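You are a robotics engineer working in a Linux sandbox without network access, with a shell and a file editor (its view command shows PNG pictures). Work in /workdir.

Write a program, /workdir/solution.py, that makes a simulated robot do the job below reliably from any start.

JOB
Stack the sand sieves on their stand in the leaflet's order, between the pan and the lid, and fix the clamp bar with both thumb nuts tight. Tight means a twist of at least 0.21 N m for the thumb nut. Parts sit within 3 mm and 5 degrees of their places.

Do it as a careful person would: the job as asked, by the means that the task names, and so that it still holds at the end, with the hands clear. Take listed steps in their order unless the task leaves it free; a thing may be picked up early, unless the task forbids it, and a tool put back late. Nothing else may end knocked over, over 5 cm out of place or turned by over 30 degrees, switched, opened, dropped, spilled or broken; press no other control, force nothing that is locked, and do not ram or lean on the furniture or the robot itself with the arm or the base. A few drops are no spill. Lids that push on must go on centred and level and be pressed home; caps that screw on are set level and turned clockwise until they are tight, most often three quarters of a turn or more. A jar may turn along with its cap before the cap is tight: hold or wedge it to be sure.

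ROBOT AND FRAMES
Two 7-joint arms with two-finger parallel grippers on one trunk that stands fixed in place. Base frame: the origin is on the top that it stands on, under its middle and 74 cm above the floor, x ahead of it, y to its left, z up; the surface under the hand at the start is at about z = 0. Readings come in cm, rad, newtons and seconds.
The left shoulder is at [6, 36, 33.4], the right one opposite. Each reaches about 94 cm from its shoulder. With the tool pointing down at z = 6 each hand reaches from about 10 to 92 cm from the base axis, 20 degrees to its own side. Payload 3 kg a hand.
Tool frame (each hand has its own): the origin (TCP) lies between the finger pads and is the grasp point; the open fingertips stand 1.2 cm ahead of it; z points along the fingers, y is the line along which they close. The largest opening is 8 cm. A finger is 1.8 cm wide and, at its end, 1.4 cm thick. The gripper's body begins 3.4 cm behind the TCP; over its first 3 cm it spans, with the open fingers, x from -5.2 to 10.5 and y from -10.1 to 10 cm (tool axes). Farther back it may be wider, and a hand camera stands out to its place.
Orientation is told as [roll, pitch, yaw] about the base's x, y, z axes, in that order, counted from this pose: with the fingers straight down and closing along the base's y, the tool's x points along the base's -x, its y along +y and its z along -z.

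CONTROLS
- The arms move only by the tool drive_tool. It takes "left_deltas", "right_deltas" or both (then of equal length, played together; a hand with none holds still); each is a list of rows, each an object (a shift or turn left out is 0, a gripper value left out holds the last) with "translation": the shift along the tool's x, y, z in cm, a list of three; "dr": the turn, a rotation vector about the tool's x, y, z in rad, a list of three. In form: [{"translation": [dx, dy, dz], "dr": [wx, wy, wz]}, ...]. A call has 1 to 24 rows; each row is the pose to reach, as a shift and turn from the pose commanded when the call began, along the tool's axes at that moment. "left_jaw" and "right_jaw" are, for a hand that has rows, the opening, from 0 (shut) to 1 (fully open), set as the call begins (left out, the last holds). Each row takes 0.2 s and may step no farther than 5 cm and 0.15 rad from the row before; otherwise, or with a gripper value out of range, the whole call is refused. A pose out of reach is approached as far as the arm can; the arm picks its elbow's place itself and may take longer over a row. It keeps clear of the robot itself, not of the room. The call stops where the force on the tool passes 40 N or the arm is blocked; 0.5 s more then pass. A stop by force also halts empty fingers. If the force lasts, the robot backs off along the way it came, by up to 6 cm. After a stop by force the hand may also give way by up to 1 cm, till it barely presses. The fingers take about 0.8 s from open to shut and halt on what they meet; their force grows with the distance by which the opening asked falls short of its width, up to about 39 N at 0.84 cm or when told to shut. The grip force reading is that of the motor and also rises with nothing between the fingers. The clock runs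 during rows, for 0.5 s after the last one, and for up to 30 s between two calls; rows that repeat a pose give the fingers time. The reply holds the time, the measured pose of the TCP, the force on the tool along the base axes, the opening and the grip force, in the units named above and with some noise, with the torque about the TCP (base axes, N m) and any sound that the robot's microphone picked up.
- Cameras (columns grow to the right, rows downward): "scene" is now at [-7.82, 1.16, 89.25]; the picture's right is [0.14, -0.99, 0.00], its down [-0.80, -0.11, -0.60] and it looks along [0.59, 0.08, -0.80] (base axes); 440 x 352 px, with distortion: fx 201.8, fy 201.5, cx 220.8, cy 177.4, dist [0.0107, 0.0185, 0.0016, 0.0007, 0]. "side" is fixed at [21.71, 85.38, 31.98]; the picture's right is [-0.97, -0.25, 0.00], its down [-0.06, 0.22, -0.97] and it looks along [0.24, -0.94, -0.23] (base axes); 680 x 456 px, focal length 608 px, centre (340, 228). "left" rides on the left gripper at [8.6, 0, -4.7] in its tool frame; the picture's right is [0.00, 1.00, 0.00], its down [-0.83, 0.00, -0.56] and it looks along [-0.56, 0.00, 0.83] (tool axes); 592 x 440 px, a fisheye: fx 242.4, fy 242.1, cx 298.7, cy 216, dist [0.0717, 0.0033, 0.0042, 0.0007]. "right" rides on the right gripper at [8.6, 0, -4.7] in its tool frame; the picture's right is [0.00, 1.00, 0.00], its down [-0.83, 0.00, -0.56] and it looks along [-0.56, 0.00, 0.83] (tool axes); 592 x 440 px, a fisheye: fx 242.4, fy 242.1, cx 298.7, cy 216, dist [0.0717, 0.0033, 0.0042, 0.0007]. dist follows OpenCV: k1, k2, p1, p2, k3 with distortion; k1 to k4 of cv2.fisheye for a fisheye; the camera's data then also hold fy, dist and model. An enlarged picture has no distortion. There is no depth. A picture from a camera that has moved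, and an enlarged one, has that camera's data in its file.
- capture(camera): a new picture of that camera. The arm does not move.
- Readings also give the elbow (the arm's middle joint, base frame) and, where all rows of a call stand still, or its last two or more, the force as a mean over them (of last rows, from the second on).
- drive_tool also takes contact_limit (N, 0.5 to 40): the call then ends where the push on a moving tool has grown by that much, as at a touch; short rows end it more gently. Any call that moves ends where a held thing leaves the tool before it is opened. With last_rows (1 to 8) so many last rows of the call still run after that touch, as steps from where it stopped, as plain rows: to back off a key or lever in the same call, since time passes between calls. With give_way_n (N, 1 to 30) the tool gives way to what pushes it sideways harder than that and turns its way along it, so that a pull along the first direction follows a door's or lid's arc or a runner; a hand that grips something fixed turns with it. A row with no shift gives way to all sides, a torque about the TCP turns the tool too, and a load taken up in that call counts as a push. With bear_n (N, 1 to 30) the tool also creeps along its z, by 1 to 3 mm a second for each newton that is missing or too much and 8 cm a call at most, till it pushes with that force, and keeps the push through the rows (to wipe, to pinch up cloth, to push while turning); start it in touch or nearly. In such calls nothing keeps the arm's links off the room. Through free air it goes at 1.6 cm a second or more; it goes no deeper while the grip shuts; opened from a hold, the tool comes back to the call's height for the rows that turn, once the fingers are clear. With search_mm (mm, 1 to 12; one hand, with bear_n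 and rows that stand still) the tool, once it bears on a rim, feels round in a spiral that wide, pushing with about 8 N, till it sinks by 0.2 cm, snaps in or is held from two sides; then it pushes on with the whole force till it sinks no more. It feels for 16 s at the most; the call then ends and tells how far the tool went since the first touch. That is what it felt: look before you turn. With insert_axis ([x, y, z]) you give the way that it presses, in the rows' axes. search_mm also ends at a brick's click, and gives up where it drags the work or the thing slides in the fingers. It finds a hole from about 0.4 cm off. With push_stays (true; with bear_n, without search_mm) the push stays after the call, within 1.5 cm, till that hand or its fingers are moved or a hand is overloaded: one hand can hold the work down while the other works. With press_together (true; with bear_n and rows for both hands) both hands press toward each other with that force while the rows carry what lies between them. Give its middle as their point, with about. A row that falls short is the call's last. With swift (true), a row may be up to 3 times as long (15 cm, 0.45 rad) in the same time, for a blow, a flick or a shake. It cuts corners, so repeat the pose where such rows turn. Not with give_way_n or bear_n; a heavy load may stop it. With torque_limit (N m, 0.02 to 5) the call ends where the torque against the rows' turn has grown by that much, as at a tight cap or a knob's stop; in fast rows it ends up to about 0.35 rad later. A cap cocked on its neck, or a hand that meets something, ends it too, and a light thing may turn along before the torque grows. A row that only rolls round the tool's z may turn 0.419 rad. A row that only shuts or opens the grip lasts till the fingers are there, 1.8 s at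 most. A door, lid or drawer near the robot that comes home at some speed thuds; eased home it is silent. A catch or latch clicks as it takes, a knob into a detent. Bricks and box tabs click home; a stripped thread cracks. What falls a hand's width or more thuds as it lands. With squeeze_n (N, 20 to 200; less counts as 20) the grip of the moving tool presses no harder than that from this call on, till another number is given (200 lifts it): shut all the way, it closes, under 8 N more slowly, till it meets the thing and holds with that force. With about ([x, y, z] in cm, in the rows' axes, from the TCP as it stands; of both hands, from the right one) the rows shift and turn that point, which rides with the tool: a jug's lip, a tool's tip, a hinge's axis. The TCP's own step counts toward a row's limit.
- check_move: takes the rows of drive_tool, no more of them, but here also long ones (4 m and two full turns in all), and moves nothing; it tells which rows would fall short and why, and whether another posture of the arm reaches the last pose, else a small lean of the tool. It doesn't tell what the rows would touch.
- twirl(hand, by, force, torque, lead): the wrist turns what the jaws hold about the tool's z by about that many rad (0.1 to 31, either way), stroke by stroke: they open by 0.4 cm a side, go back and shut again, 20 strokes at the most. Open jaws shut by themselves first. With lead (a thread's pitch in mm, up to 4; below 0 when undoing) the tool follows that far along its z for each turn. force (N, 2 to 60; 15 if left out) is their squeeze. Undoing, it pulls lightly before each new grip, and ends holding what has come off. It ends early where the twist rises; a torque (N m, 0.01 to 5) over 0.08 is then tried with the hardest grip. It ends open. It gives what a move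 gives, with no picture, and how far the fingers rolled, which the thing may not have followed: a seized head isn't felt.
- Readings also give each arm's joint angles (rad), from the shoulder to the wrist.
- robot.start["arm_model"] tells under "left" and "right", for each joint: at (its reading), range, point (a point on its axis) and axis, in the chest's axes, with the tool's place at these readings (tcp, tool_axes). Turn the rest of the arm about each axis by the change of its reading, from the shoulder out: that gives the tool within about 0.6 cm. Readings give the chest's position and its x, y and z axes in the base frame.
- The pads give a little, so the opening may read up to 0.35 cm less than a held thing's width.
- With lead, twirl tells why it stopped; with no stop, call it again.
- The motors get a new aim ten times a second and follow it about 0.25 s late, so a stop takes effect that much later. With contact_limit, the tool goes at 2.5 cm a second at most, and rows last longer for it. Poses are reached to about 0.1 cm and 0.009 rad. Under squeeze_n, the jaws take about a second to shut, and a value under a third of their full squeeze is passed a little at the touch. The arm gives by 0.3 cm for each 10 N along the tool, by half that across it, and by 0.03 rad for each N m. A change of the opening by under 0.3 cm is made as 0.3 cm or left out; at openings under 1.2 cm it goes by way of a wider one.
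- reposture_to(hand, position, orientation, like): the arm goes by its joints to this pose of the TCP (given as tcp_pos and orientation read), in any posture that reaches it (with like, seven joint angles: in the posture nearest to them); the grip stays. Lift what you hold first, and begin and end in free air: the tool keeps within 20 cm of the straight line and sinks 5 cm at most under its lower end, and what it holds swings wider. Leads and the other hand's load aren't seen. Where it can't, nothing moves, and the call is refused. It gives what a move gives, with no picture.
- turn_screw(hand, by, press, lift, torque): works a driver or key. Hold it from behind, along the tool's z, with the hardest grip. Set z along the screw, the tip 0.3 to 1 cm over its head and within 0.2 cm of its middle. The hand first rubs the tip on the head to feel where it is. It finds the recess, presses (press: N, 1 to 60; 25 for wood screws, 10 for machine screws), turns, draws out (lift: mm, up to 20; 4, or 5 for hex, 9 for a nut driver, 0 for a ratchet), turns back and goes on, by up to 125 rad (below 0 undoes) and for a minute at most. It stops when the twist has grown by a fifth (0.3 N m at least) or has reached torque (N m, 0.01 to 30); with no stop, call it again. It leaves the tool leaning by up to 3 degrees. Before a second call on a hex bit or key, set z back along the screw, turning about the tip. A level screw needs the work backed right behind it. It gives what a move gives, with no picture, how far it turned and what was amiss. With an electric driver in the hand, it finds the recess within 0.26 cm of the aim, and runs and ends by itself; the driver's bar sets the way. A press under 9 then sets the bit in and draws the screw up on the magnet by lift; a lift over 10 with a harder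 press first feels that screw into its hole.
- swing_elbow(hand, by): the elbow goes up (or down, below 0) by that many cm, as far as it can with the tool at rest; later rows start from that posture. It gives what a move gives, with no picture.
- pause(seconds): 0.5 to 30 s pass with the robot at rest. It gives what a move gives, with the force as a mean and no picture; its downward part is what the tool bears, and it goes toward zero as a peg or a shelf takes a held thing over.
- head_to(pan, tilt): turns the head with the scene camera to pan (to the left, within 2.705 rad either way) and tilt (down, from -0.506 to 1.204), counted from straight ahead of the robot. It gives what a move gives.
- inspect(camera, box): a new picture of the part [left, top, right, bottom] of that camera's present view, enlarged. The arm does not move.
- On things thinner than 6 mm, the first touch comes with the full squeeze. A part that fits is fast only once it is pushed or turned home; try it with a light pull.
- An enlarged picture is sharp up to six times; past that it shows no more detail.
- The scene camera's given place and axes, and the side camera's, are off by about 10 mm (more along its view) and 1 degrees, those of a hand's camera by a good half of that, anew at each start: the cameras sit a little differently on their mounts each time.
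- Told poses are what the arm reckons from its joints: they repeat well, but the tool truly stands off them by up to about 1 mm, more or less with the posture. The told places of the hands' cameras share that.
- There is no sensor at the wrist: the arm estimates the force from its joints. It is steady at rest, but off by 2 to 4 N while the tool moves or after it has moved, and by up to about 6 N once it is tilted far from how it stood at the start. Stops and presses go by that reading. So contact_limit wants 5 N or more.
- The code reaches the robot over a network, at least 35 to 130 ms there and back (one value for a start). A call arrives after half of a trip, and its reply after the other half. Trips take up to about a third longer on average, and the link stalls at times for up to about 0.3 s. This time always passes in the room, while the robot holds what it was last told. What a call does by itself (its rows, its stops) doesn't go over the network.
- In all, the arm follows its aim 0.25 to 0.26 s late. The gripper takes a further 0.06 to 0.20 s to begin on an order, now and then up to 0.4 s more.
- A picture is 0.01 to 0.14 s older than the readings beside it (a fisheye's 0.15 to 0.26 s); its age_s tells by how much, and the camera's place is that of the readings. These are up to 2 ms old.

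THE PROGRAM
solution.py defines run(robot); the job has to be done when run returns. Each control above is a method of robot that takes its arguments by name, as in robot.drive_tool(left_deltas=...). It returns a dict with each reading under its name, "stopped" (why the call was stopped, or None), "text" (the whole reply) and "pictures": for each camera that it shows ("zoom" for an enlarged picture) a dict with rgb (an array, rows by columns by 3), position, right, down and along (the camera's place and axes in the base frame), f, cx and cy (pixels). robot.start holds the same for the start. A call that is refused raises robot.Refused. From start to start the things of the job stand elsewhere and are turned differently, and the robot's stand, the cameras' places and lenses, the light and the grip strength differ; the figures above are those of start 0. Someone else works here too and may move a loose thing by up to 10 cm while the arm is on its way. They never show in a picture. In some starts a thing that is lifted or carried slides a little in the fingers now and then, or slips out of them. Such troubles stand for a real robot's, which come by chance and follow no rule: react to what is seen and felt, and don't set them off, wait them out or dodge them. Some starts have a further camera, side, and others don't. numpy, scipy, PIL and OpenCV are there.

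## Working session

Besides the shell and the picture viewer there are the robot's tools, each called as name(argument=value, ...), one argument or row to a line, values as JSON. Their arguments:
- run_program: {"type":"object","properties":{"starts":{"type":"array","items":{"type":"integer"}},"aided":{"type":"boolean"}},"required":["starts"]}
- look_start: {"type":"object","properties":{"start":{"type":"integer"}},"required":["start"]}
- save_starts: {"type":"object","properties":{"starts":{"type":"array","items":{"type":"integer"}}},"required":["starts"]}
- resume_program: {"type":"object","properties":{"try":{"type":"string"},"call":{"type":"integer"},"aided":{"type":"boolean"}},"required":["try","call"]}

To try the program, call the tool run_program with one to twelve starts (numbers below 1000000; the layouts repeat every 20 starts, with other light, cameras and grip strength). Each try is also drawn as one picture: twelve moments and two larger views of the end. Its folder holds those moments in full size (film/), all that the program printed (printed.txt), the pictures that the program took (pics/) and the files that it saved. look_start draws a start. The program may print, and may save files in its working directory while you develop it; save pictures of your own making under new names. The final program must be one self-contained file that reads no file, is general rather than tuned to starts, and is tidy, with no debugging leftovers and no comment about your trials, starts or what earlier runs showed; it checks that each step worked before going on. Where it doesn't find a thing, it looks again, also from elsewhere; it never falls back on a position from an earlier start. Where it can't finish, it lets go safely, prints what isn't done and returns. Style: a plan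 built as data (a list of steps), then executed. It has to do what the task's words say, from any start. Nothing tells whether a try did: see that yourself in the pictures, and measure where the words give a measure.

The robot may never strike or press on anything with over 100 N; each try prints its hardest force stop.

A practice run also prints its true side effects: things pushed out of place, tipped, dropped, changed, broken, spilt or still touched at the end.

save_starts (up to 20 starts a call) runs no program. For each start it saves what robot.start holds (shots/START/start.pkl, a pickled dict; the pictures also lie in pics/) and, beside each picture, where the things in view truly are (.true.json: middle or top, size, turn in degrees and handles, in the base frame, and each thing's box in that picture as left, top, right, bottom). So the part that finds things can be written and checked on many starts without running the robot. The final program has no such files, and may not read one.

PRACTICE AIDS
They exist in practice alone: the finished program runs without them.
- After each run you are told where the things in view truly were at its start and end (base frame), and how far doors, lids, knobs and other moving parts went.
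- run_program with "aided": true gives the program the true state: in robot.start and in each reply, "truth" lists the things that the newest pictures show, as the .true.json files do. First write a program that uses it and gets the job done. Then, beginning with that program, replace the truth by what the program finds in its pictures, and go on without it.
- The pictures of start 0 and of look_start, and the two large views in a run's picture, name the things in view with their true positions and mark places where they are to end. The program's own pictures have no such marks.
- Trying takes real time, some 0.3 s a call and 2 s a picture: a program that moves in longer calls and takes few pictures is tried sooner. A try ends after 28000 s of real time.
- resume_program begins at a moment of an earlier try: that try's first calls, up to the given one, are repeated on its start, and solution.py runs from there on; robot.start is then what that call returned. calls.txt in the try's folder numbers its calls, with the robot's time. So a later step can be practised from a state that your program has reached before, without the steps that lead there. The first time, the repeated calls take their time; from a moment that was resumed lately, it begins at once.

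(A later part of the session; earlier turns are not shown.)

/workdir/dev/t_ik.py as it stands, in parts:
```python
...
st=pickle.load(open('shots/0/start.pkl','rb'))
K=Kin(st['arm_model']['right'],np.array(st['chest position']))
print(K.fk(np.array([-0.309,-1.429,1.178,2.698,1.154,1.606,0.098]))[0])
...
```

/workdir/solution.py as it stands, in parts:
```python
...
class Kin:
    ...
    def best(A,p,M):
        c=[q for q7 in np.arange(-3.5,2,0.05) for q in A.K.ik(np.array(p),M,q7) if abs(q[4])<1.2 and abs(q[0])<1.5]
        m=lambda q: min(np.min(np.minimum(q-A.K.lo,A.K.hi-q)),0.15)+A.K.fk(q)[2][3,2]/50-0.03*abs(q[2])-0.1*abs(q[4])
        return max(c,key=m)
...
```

View /workdir/view/a.png

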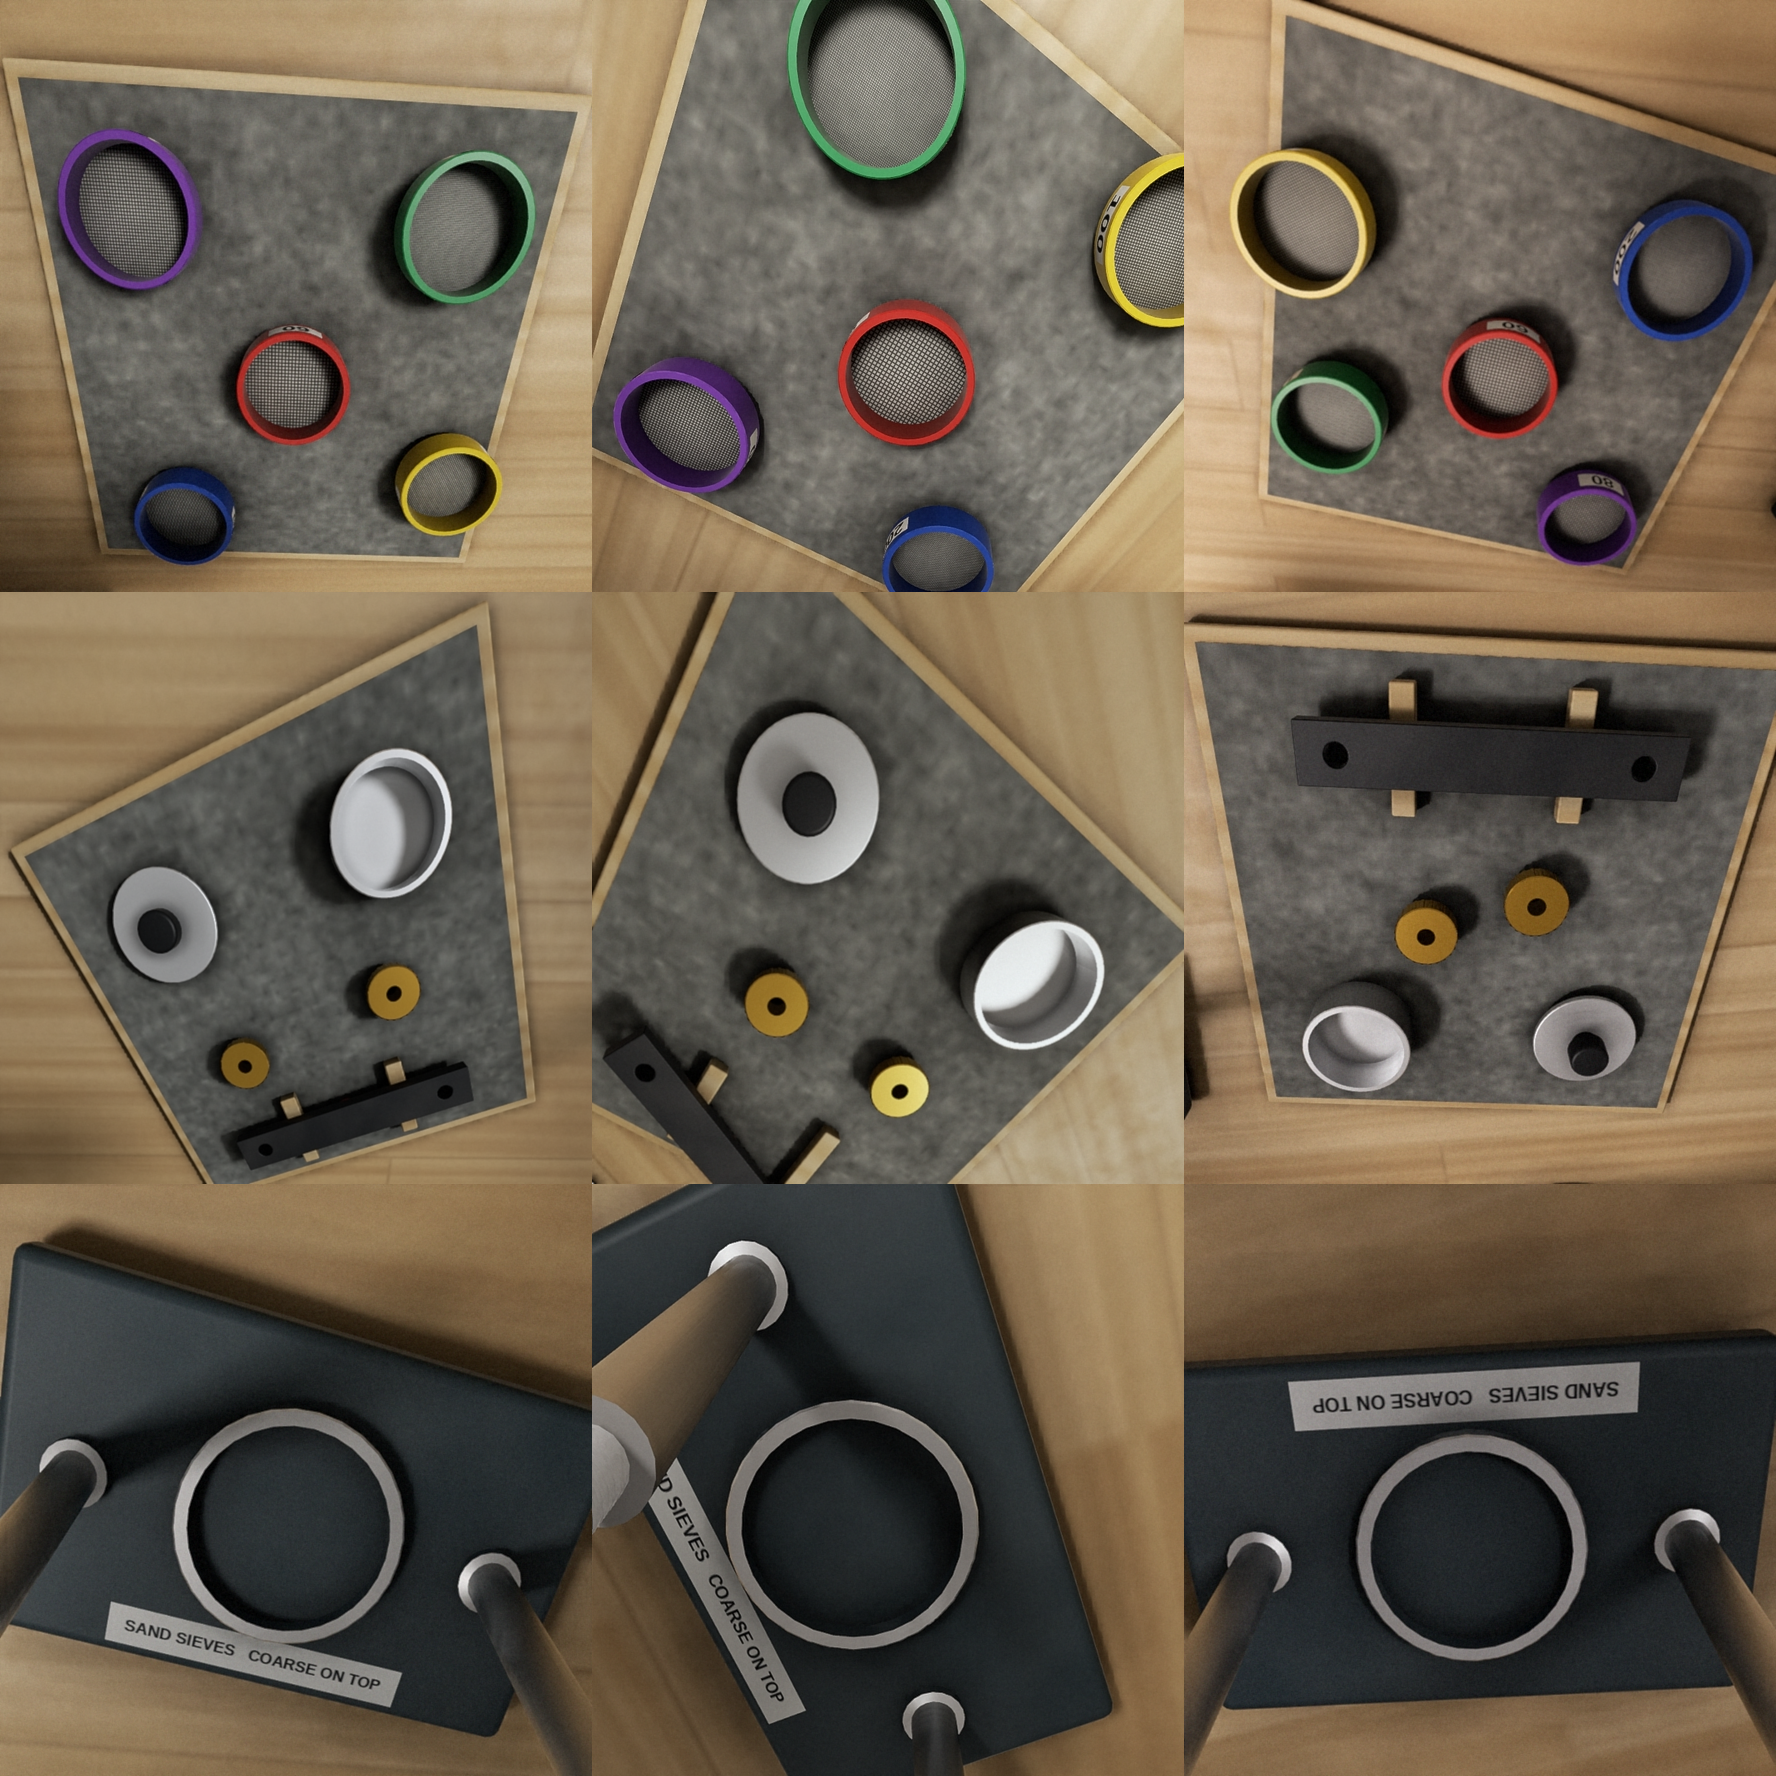

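```bash
cd /workdir; cat > dev/vis0.py <<'E'
import numpy as np, cv2, json, glob
from scipy.optimize import least_squares
np.set_printoptions(precision=3,suppress=True,linewidth=200)
def rotv(v): return cv2.Rodrigues(np.asarray(v,float))[0]
def load(path):
    d=json.load(open(path.replace('.png','.json'))); d['rgb']=cv2.imread(path)[:,:,::-1].copy(); return d
class View:
    def __init__(s,pic,mount=np.zeros(6)):
        s.pic=pic; s.rgb=pic['rgb']; s.p0=np.array(pic['position'],float)
        u,_,vt=np.linalg.svd(np.array([pic['right'],pic['down'],pic['along']]).T); s.A0=u@vt
        s.f=np.array([pic['f'],pic.get('fy',pic['f'])]); s.c=np.array([pic['cx'],pic['cy']])
        s.k=pic['dist'] if pic.get('model')=='fisheye' else None
        s.img=cv2.GaussianBlur(s.rgb.astype(np.float32),(0,0),0.8); s.mount(mount)
    def mount(s,m): s.pos=s.p0+s.A0@m[:3]; s.A=s.A0@rotv(m[3:6]); return s
    def project(s,P):
        d=(np.asarray(P,float)-s.pos)@s.A
        if s.k is None: return d[...,:2]/d[...,2:]*s.f+s.c
        r=np.hypot(d[...,0],d[...,1])+1e-9; t=np.arctan2(r,d[...,2]); k=s.k
        return d[...,:2]*(t*(1+k[0]*t**2+k[1]*t**4+k[2]*t**6+k[3]*t**8)/r)[...,None]*s.f+s.c
    def at(s,uv):
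        uv=uv.astype(np.float32)-OFF
        return cv2.remap(s.img,uv[...,0],uv[...,1],cv2.INTER_LINEAR,borderMode=cv2.BORDER_REPLICATE)
    def inside(s,uv,m=3):
        h,w=s.rgb.shape[:2]; return (uv[...,0]>m)&(uv[...,1]>m)&(uv[...,0]<w-m)&(uv[...,1]<h-m)
OFF=0.5
def circle(r,z,x=0,y=0,n=60,sign=1):
    a=np.linspace(0,2*np.pi,n,endpoint=False); o=np.c_[np.cos(a),np.sin(a),0*a]
    return np.c_[o*r+[x,y,z],o*sign]
def rect(x0,x1,y0,y1,z,nx=20,ny=6):
    xs=np.linspace(x0,x1,nx+2)[1:-1]; ys=np.linspace(y0,y1,ny+2)[1:-1]
    return np.array([[x,y,z,0,s,0] for x in xs for y,s in((y0,-1),(y1,1))]+[[x,y,z,s,0,0] for y in ys for x,s in((x0,-1),(x1,1))],float)
def place(M,x,y,yaw):
    R=rotv([0,0,yaw]); return np.c_[M[:,:3]@R.T+[x,y,0],M[:,3:]@R.T]
def measure(v,M,reach,pol=1):
    uv=v.project(M[:,:3]); t=v.project(M[:,:3]+0.01*np.cross([0,0,1],M[:,3:]))-uv
    n=np.c_[t[:,1],-t[:,0]]/np.linalg.norm(t,axis=1)[:,None]
    sc=np.sum((v.project(M[:,:3]+0.01*M[:,3:])-uv)*n,1)/0.01; n*=np.sign(sc)[:,None]
    R=max(3,int(reach*np.median(abs(sc)))); s=np.arange(-R-1,R+1.01,0.5)
    pr=v.at(uv[:,None]+s[None,:,None]*n[:,None])
    d=pr[:,:-2]-pr[:,2:]; s=s[1:-1]
    g=d.mean(2)*pol if pol else np.linalg.norm(d,axis=2)/1.7
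    i=np.argmax((g*np.exp(-0.5*(s/R)**2))[:,1:-1],1)+1; k=np.arange(len(i))
    for _ in range(2):
        i=np.clip(i+(g[k,i+1]>g[k,i])-1*(g[k,i-1]>g[k,i]),1,len(s)-2)
    a,b,c=g[k,i-1],g[k,i],g[k,i+1]
    o=s[i]+0.5*np.clip(0.5*(a-c)/np.minimum(a-2*b+c,-1e-6),-1,1)
    ok=v.inside(uv,R)&(b>3)
    return uv+o[:,None]*n,n,ok
def draw(v,Ms,scale=1):
    im=cv2.resize(v.rgb,None,fx=scale,fy=scale,interpolation=cv2.INTER_CUBIC)[:,:,::-1].copy()
    for p in v.project(Ms[:,:3]):
        if np.all(abs(p)<5000): cv2.circle(im,tuple(int(x) for x in ((p*scale-0.5)*16)),12,(0,0,255),-1,cv2.LINE_AA,4)
    return im
E
cat > dev/ba0.py <<'E'
import sys; sys.path.insert(0,'dev')
from vis0 import *
import vis0
names='ro ri zr rc zc d lx ly0 ly1 zb'.split()
D0=np.array([3.15,2.83,2.4,0.85,2.1,6.2,4.3,-4.4,-3.1,1.8])
def stand(D):
    ro,ri,zr,rc,zc,d,lx,ly0,ly1,zb=D
    return np.vstack([circle(ro,zr),circle(ri,zr,sign=-1),circle(rc,zc,d,n=24),circle(rc,zc,-d,n=24),rect(-lx,lx,ly0,ly1,zb)])
def vis(v,M,pose,d):
    ok=np.ones(len(M),bool)
    for s in(1,-1):
        c=pose[:2]+s*d*np.array([np.cos(pose[2]),np.sin(pose[2])])
        e=v.pos-M[:,:3]; t=np.clip(np.sum((c-M[:,:2])*e[:,:2],1)/np.sum(e[:,:2]**2,1),0,(19.2-M[:,2])/e[:,2])
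        ok&=np.linalg.norm(M[:,:2]+t[:,None]*e[:,:2]-c,axis=1)>0.75
    return ok
for s,pose in((0,(34.8,1.3,-100)),(9,(37.8,-9.7,-87)),(17,(29.5,-6.9,-102))):
    Z=sorted(glob.glob(f'runs/008_start{s}/pics/*zoom.png'))
    for arm,idx in(('L',range(5,9)),('R',range(14,18))):
        V=[View(load(Z[i])) for i in idx]
        # first: each view alone, by grid search
        P0=np.array([pose[0],pose[1],np.radians(pose[2])]); obs=[]; D=D0.copy(); poses=[]
        for v in V:
            g=v.img.mean(2); best=None
            Mm=stand(D0)
            for dx in np.arange(-1.6,1.6,0.1):
                for dy in np.arange(-1.6,1.6,0.1):
                    M=place(circle(2.99,2.4),*(P0+[dx,dy,0])); sc=np.sort(v.at(v.project(M[None,:,:3])).mean(2)[0])[10]
                    if best is None or sc>best[0]: best=(sc,P0+[dx,dy,0])
            poses.append(best[1])
        x=np.r_[np.zeros(6),P0,D0]
        for it,reach in enumerate((0.35,0.3,0.2,0.12,0.1,0.1)):
            obs=[]
            for v,p in zip(V,poses):
                pp=p if it==0 else x[6:9]
                v.mount(x[:6]); M=place(stand(x[9:]),*pp); m,n,ok=measure(v,M,reach); obs.append((m,n,ok&vis(v,M,pp,x[14])))
            def res(x):
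                M=place(stand(x[9:]),*x[6:9]); r=[np.sum((v.mount(x[:6]).project(M[:,:3])-m)*n,1)[ok] for v,(m,n,ok) in zip(V,obs)]
                return np.concatenate(r+[x[:3]/0.5*0.3,x[3:6]/0.01*0.3,[(x[18]-1.8)*30]])
            o=least_squares(res,x,loss='cauchy',f_scale=0.5 if it>1 else 2,x_scale='jac'); x=o.x
        print(s,arm,'mount',x[:3],np.degrees(x[3:6]),'pose',x[6:8],np.degrees(x[8]).round(2),'med',np.median(abs(o.fun)).round(2),'\n    ',dict(zip(names,x[9:].round(3).tolist())))
        if s==0 and arm=='L': cv2.imwrite('view/a.png',np.vstack([np.hstack([draw(v.mount(x[:6]),place(stand(x[9:]),*x[6:9])) for v in V[k:k+2]]) for k in(0,2)]))
E
python3 dev/ba0.py
```

```text
0 L mount [2.024 0.145 2.073] [ 0.832 -8.27  13.898] pose [34.818  1.308] -115.87 med 0.37 
     {'ro': 3.109, 'ri': 2.723, 'zr': 2.424, 'rc': 0.873, 'zc': 2.164, 'd': 5.821, 'lx': 4.373, 'ly0': -3.713, 'ly1': -2.57, 'zb': 1.797}
0 R mount [0.608 0.1   0.491] [ 0.794 -3.146  4.42 ] pose [34.746  1.357] -105.3 med 0.25 
     {'ro': 3.163, 'ri': 2.767, 'zr': 2.417, 'rc': 0.889, 'zc': 2.152, 'd': 5.922, 'lx': 4.446, 'ly0': -4.545, 'ly1': -3.352, 'zb': 1.802}
9 L mount [ 0.572  3.757 -4.636] [-0.367  0.247 -0.203] pose [37.815 -9.652] -87.36 med 0.31 
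     {'ro': 3.141, 'ri': 2.747, 'zr': 10.294, 'rc': 0.88, 'zc': 10.041, 'd': 5.871, 'lx': 4.213, 'ly0': -3.948, 'ly1': -2.817, 'zb': 10.88}
9 R mount [-0.65   1.299 -2.971] [-0.071  3.232 -5.275] pose [37.772 -9.703] -81.27 med 0.23 
     {'ro': 3.147, 'ri': 2.766, 'zr': 6.744, 'rc': 0.89, 'zc': 6.459, 'd': 5.924, 'lx': 137.349, 'ly0': 17113.721, 'ly1': -2.744, 'zb': 1.8}
17 L mount [-0.246 -0.849  2.054] [ 0.434 -0.319 -0.279] pose [29.533 -6.957] -102.07 med 0.31 
     {'ro': 3.171, 'ri': 2.766, 'zr': 1.037, 'rc': 0.893, 'zc': 0.776, 'd': 5.929, 'lx': 3.989, 'ly0': -3.955, 'ly1': -2.809, 'zb': 1.798}
17 R mount [-1.947 -0.384  0.388] [-0.294  6.707 -9.356] pose [29.518 -6.926] -90.17 med 0.15 
     {'ro': 3.148, 'ri': 2.772, 'zr': 2.454, 'rc': 0.891, 'zc': 2.168, 'd': 5.936, 'lx': 4.456, 'ly0': -4.556, 'ly1': -3.362, 'zb': 1.8}
```

View /workdir/view/a.png

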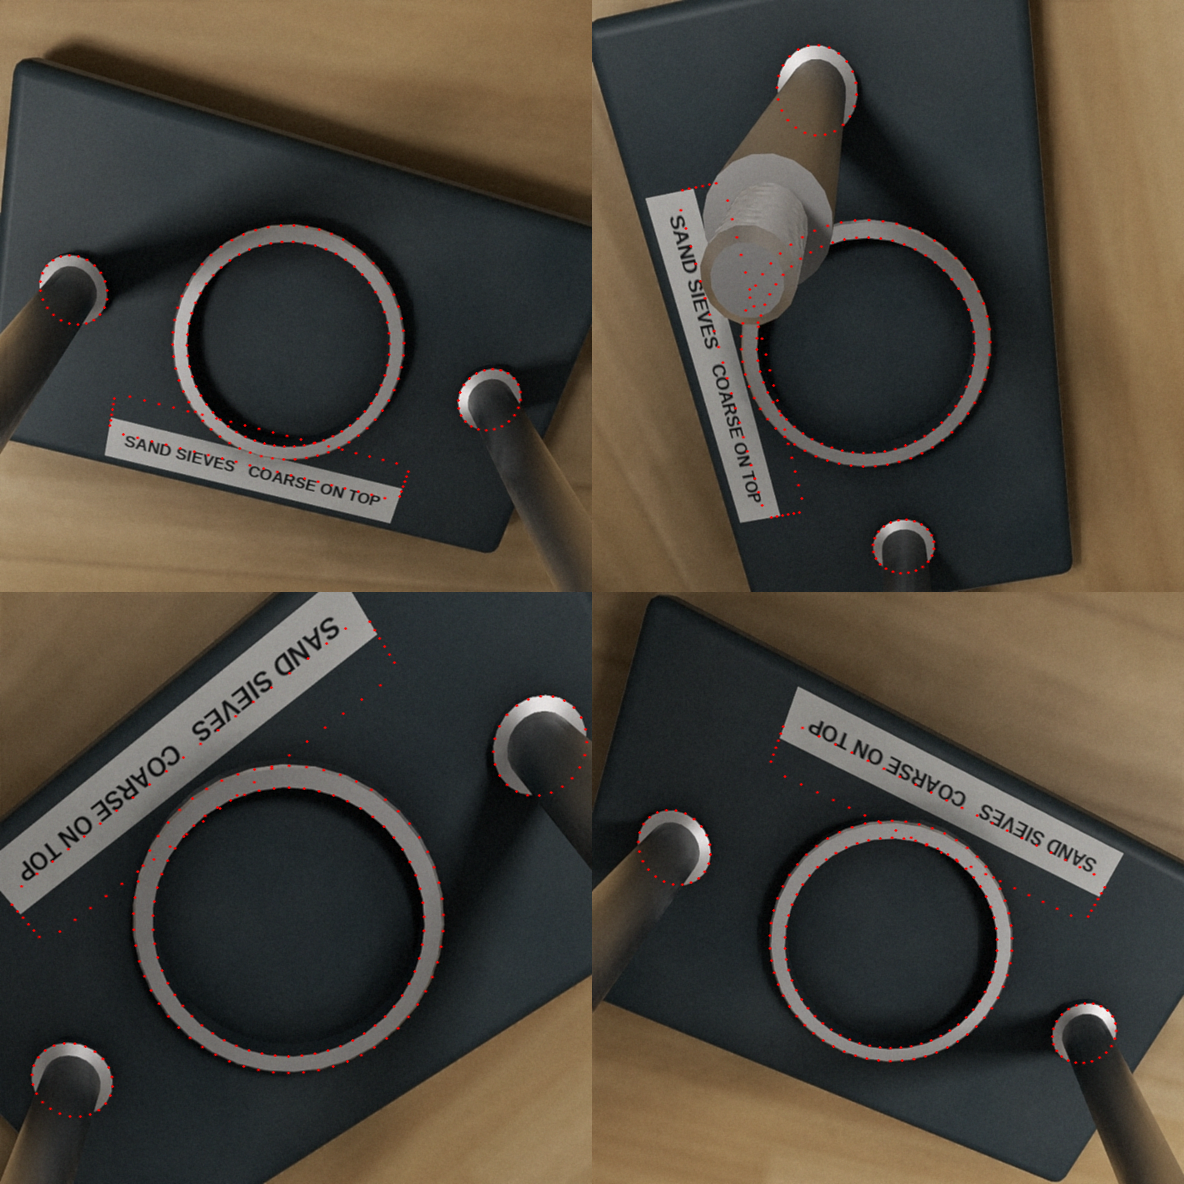

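```bash
cd /workdir; cat > dev/ba1.py <<'E'
import sys; sys.path.insert(0,'dev')
from vis0 import *
import vis0
if len(sys.argv)>1: vis0.OFF=float(sys.argv[1])
D0=dict(ro=3.19,ri=2.8,zr=2.1,rc=.9,zc=1.8,d=6.,lx=4.5,ly0=-4.6,ly1=-3.4,zb=1.5, so=2.73,si=2.42,sz=3.55, po=2.73,pi=2.42,pz=3.3, lo=2.73,lz=1.9,ko=.9,kz=3.7, no=1.42,ni=.4,nz=2.5, bl=7.6,bw=1.2,bz=2.9,bh=.5,bd=6.)
names=list(D0)
def model(kind,D):
    g=type('o',(),dict(zip(names,D)))
    P=lambda M,p: np.c_[M,np.full(len(M),p)]
    if kind=='stand': return P(np.vstack([circle(g.ro,g.zr),circle(g.ri,g.zr,sign=-1),circle(g.rc,g.zc,g.d,n=24),circle(g.rc,g.zc,-g.d,n=24),rect(-g.lx,g.lx,g.ly0,g.ly1,g.zb)]),1)
    if kind=='sieve': return P(np.vstack([circle(g.so,g.sz,n=40),circle(g.si,g.sz,sign=-1,n=40)]),0)
    if kind=='pan': return P(np.vstack([circle(g.po,g.pz),circle(g.pi,g.pz,sign=-1)]),1)
    if kind=='lid': return P(np.vstack([circle(g.lo,g.lz),circle(g.ko,g.kz,sign=-1,n=24)]),1)
    if kind=='nut': return P(np.vstack([circle(g.no,g.nz,n=40),circle(g.ni,g.nz,sign=-1,n=20)]),1)
    if kind=='bar': return P(np.vstack([rect(-g.bl,g.bl,-g.bw,g.bw,g.bz),circle(g.bh,g.bz,g.bd,sign=-1,n=20),circle(g.bh,g.bz,-g.bd,sign=-1,n=20)]),0)
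def vis(v,M,pose,d):
    ok=np.ones(len(M),bool)
    for s in(1,-1):
        c=pose[:2]+s*d*np.array([np.cos(pose[2]),np.sin(pose[2])])
        e=v.pos-M[:,:3]; t=np.clip(np.sum((c-M[:,:2])*e[:,:2],1)/np.sum(e[:,:2]**2,1),0,(19.2-M[:,2])/e[:,2])
        ok&=np.linalg.norm(M[:,:2]+t[:,None]*e[:,:2]-c,axis=1)>0.75
    return ok
def solve(res,x,prior,sig,scale):
    for it in range(4):
        r=res(x); J=np.array([(res(x+1e-5*e)-r)/1e-5 for e in np.eye(len(x))]).T
        w=1/(1+(r/scale)**2)/scale**2
        H=J.T@(J*w[:,None])+np.diag(1/sig**2)
        x=x-np.linalg.solve(H,J.T@(w*r)+(x-prior)/sig**2)
    return x,res(x),np.sqrt(np.diag(np.linalg.inv(H)))
for s in (0,9,17):
    Z=sorted(glob.glob(f'runs/008_start{s}/pics/*zoom.png'))
    T=json.load(open(f'shots/{s}/pics/000_scene.true.json'))['things']
    for arm,b0 in(('L',0),('R',9)):
        V=[View(load(Z[b0+i])) for i in range(9)]
        objs=[]
        for t in T:
            k=t['name'].split()[-1]
            if k in ('stand',)+(('sieve',) if arm=='L' else ('pan','lid','nut')+(('bar',) if s!=9 else ())): objs.append((k,[*t['centre'][:2],np.radians(t['yaw'])]))
        n=len(objs); x0=np.r_[np.zeros(6),np.ravel([o[1] for o in objs]),list(D0.values())]
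        sig=np.r_[[.5]*3,[.01]*3,[1,1,.1]*n,[.3]*len(names)]
        for k in('sz','pz','nz','bz'): sig[6+3*n+names.index(k)]=0.01
        for i,o in enumerate(objs):
            if o[0] not in('stand','bar'): sig[6+3*i+2]=1e-4
        x=x0.copy(); pairs=[(i,j) for i in range(9) for j in range(n) if (objs[j][0]=='stand')==(i>=5)]
        # coarse: image shift shared by all the views
        best=None
        for a in np.arange(-1.2,1.21,.08):
            for b in np.arange(-1.2,1.21,.08):
                sc=0
                for v in V[5:]:
                    v.mount(np.array([a,b,0,0,0,0])); M=place(circle(3,2.1),*objs[0][1]); sc+=np.sort(v.at(v.project(M[None,:,:3])).mean(2)[0])[15]
                if best is None or sc>best[0]: best=(sc,a,b)
        x[:2]=best[1:]
        for it,reach in enumerate((0.3,0.3,0.25,0.2,0.15,0.12,0.1,0.1)):
            obs=[]
            for i,j in pairs:
                v=V[i].mount(x[:6]); k=objs[j][0]; Mm=model(k,x[6+3*n:]); M=place(Mm[:,:6],*x[6+3*j:9+3*j])
                m,nn,ok=measure(v,M,reach,Mm[0,6] if k!='sieve' else 1)
                if k=='stand': ok&=vis(v,M,x[6+3*j:9+3*j],6)
                obs.append((m,nn,ok))
            def res(x):
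                for v in V: v.mount(x[:6])
                Ms=[place(model(objs[j][0],x[6+3*n:])[:,:6],*x[6+3*j:9+3*j]) for j in range(n)]
                return np.concatenate([np.sum((V[i].project(Ms[j][:,:3])-m)*nn,1)[ok] for (i,j),(m,nn,ok) in zip(pairs,obs)])
            x,r,sd=solve(res,x,x0,sig,2 if it<3 else .6)
        print(s,arm,'mount',x[:3],np.degrees(x[3:6]),'sd',sd[:3],np.degrees(sd[3:6]),'med',np.median(abs(r)).round(2))
        print('    err',[(objs[j][0],(x-x0)[6+3*j:8+3*j].round(2).tolist()) for j in range(n)],np.degrees(x[8]).round(2))
        print('    ',' '.join(f'{k}={v:.3f}' for k,v,v0 in zip(names,x[6+3*n:],x0[6+3*n:]) if abs(v-v0)>1e-7))
        np.save(f'dev/mount_{s}{arm}.npy',x[:6])
E
python3 dev/ba1.py
```

```text
0 L mount [0.007 0.294 0.912] [0.866 0.227 1.4  ] sd [0.069 0.02  0.066] [0.027 0.276 0.41 ] med 0.36
    err [('stand', [0.03, 0.01]), ('sieve', [-0.07, -0.12]), ('sieve', [0.21, 0.2]), ('sieve', [0.19, -0.11]), ('sieve', [-0.09, 0.25]), ('sieve', [0.04, 0.07])] -100.75
     ro=3.201 ri=2.804 zr=2.757 rc=0.902 zc=2.501 d=5.991 lx=4.500 ly0=-4.603 ly1=-3.397 zb=2.098 so=2.718 si=2.430 sz=3.547
0 R mount [-0.2    0.372  0.075] [ 0.884 -0.031 -0.242] sd [0.067 0.018 0.061] [0.023 0.256 0.382] med 0.26
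    err [('stand', [-0.05, 0.04]), ('pan', [0.1, 0.02]), ('lid', [-0.01, 0.1]), ('bar', [-0.13, -0.03]), ('nut', [-0.01, -0.02]), ('nut', [-0.07, 0.02])] -99.7
     ro=3.175 ri=2.778 zr=2.794 rc=0.892 zc=2.524 d=5.947 lx=4.465 ly0=-4.564 ly1=-3.365 zb=2.172 po=2.707 pi=2.416 pz=3.303 lo=2.712 lz=1.819 ko=0.983 kz=3.463 no=1.408 ni=0.411 nz=2.497 bl=7.494 bw=1.163 bz=2.899 bh=0.481 bd=5.941
9 L mount [-1.545 -0.586 -0.352] [0.701 0.711 0.79 ] sd [0.093 0.065 0.248] [0.066 0.304 0.45 ] med 1.32
    err [('stand', [0.09, 0.01]), ('sieve', [0.2, -0.13]), ('sieve', [-0.09, 0.2]), ('sieve', [0.07, 0.15]), ('sieve', [-0.12, -0.14]), ('sieve', [-0.1, -0.05])] -88.02
     ro=3.130 ri=2.880 zr=2.177 rc=0.959 zc=1.287 d=5.816 lx=4.247 ly0=-4.674 ly1=-3.408 zb=1.496 so=2.682 si=2.390 sz=3.550
9 R mount [ 0.074 -0.717  0.147] [ 0.325  0.535 -0.991] sd [0.075 0.019 0.062] [0.023 0.26  0.377] med 0.29
    err [('stand', [-0.01, -0.0]), ('pan', [-0.03, -0.21]), ('lid', [0.17, -0.01]), ('nut', [-0.1, -0.09]), ('nut', [0.01, 0.08])] -86.35
     ro=3.169 ri=2.782 zr=2.795 rc=0.895 zc=2.503 d=5.964 lx=4.477 ly0=-4.575 ly1=-3.372 zb=2.149 po=2.724 pi=2.428 pz=3.297 lo=2.725 lz=1.816 ko=0.983 kz=3.477 no=1.416 ni=0.412 nz=2.502
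17 L mount [-0.24   0.196  0.497] [ 0.497 -0.288 -0.447] sd [0.068 0.019 0.068] [0.023 0.268 0.403] med 0.3
    err [('stand', [0.03, -0.06]), ('sieve', [0.03, -0.02]), ('sieve', [-0.0, -0.16]), ('sieve', [-0.08, -0.08]), ('sieve', [0.11, -0.1]), ('sieve', [0.02, -0.11])] -101.9
     ro=3.186 ri=2.780 zr=2.774 rc=0.897 zc=2.507 d=5.960 lx=4.478 ly0=-4.572 ly1=-3.367 zb=2.147 so=2.703 si=2.412 sz=3.547
17 R mount [-0.307 -0.255 -0.185] [-0.161  0.633 -0.478] sd [0.073 0.016 0.059] [0.02  0.266 0.392] med 0.24
    err [('stand', [0.04, -0.03]), ('pan', [-0.09, -0.29]), ('lid', [0.19, -0.25]), ('bar', [0.02, 0.14]), ('nut', [-0.08, -0.08]), ('nut', [0.1, -0.03])] -100.93
     ro=3.176 ri=2.794 zr=2.765 rc=0.898 zc=2.476 d=5.984 lx=4.494 ly0=-4.593 ly1=-3.389 zb=2.102 po=2.717 pi=2.429 pz=3.292 lo=2.725 lz=1.808 ko=0.992 kz=3.472 no=1.413 ni=0.417 nz=2.490 bl=7.547 bw=1.173 bz=2.918 bh=0.481 bd=5.967
```

```bash
cd /workdir; cat > dev/geo1.py <<'E'
import sys; sys.path.insert(0,'dev')
from vis0 import *
m=np.load('dev/mount_0R.npy')
v=View(load('runs/003_start0/pics/013_right.png'),m)
def warp(v,o,a,b,na,nb,ppc):
    A,B=np.meshgrid((np.arange(int(na*ppc))+.5)/ppc,(np.arange(int(nb*ppc))+.5)/ppc)
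    P=np.array(o)+A[...,None]*np.array(a)+B[...,None]*np.array(b)
    return np.clip(v.at(v.project(P)),0,255).astype(np.uint8)[:,:,::-1].copy()
def grid(im,ppc,step):
    for x in range(0,im.shape[1],ppc*step): cv2.line(im,(x,0),(x,8),(0,0,255)); cv2.putText(im,str(x//ppc),(x+2,20),0,.4,(0,0,255))
    for y in range(0,im.shape[0],ppc*step): cv2.line(im,(0,y),(8,y),(0,0,255)); cv2.putText(im,str(y//ppc),(10,y+4),0,.4,(0,0,255))
    return im
out=[]
for lean in (28,):
    u=np.array([np.sin(np.radians(lean)),0,np.cos(np.radians(lean))])
    out.append(grid(warp(v,np.array([52.95,-6.5+23,0.1])+32*u,[0,-1,0],-u,46,34,20),20,2))
# rods from the hand camera, unrolled on the rods' plane
Z=sorted(glob.glob('runs/008_start0/pics/*_right.png'))
v=View(load(Z[-1]),m); y=np.radians(-99.7); e=np.array([np.cos(y),np.sin(y),0])
out.append(grid(warp(v,np.array([34.75,1.34,21])-9*e,e,[0,0,-1],18,22,30),30,1))
H=max(o.shape[0] for o in out); top=np.hstack([np.pad(o,((0,H-o.shape[0]),(0,0),(0,0))) for o in out])
# sieve wall unrolled
v=View(load('runs/003_start0/pics/006_zoom.png'))
cv2.imwrite('view/a.png',top)
E
python3 dev/geo1.py
```

```text
(no output)
```

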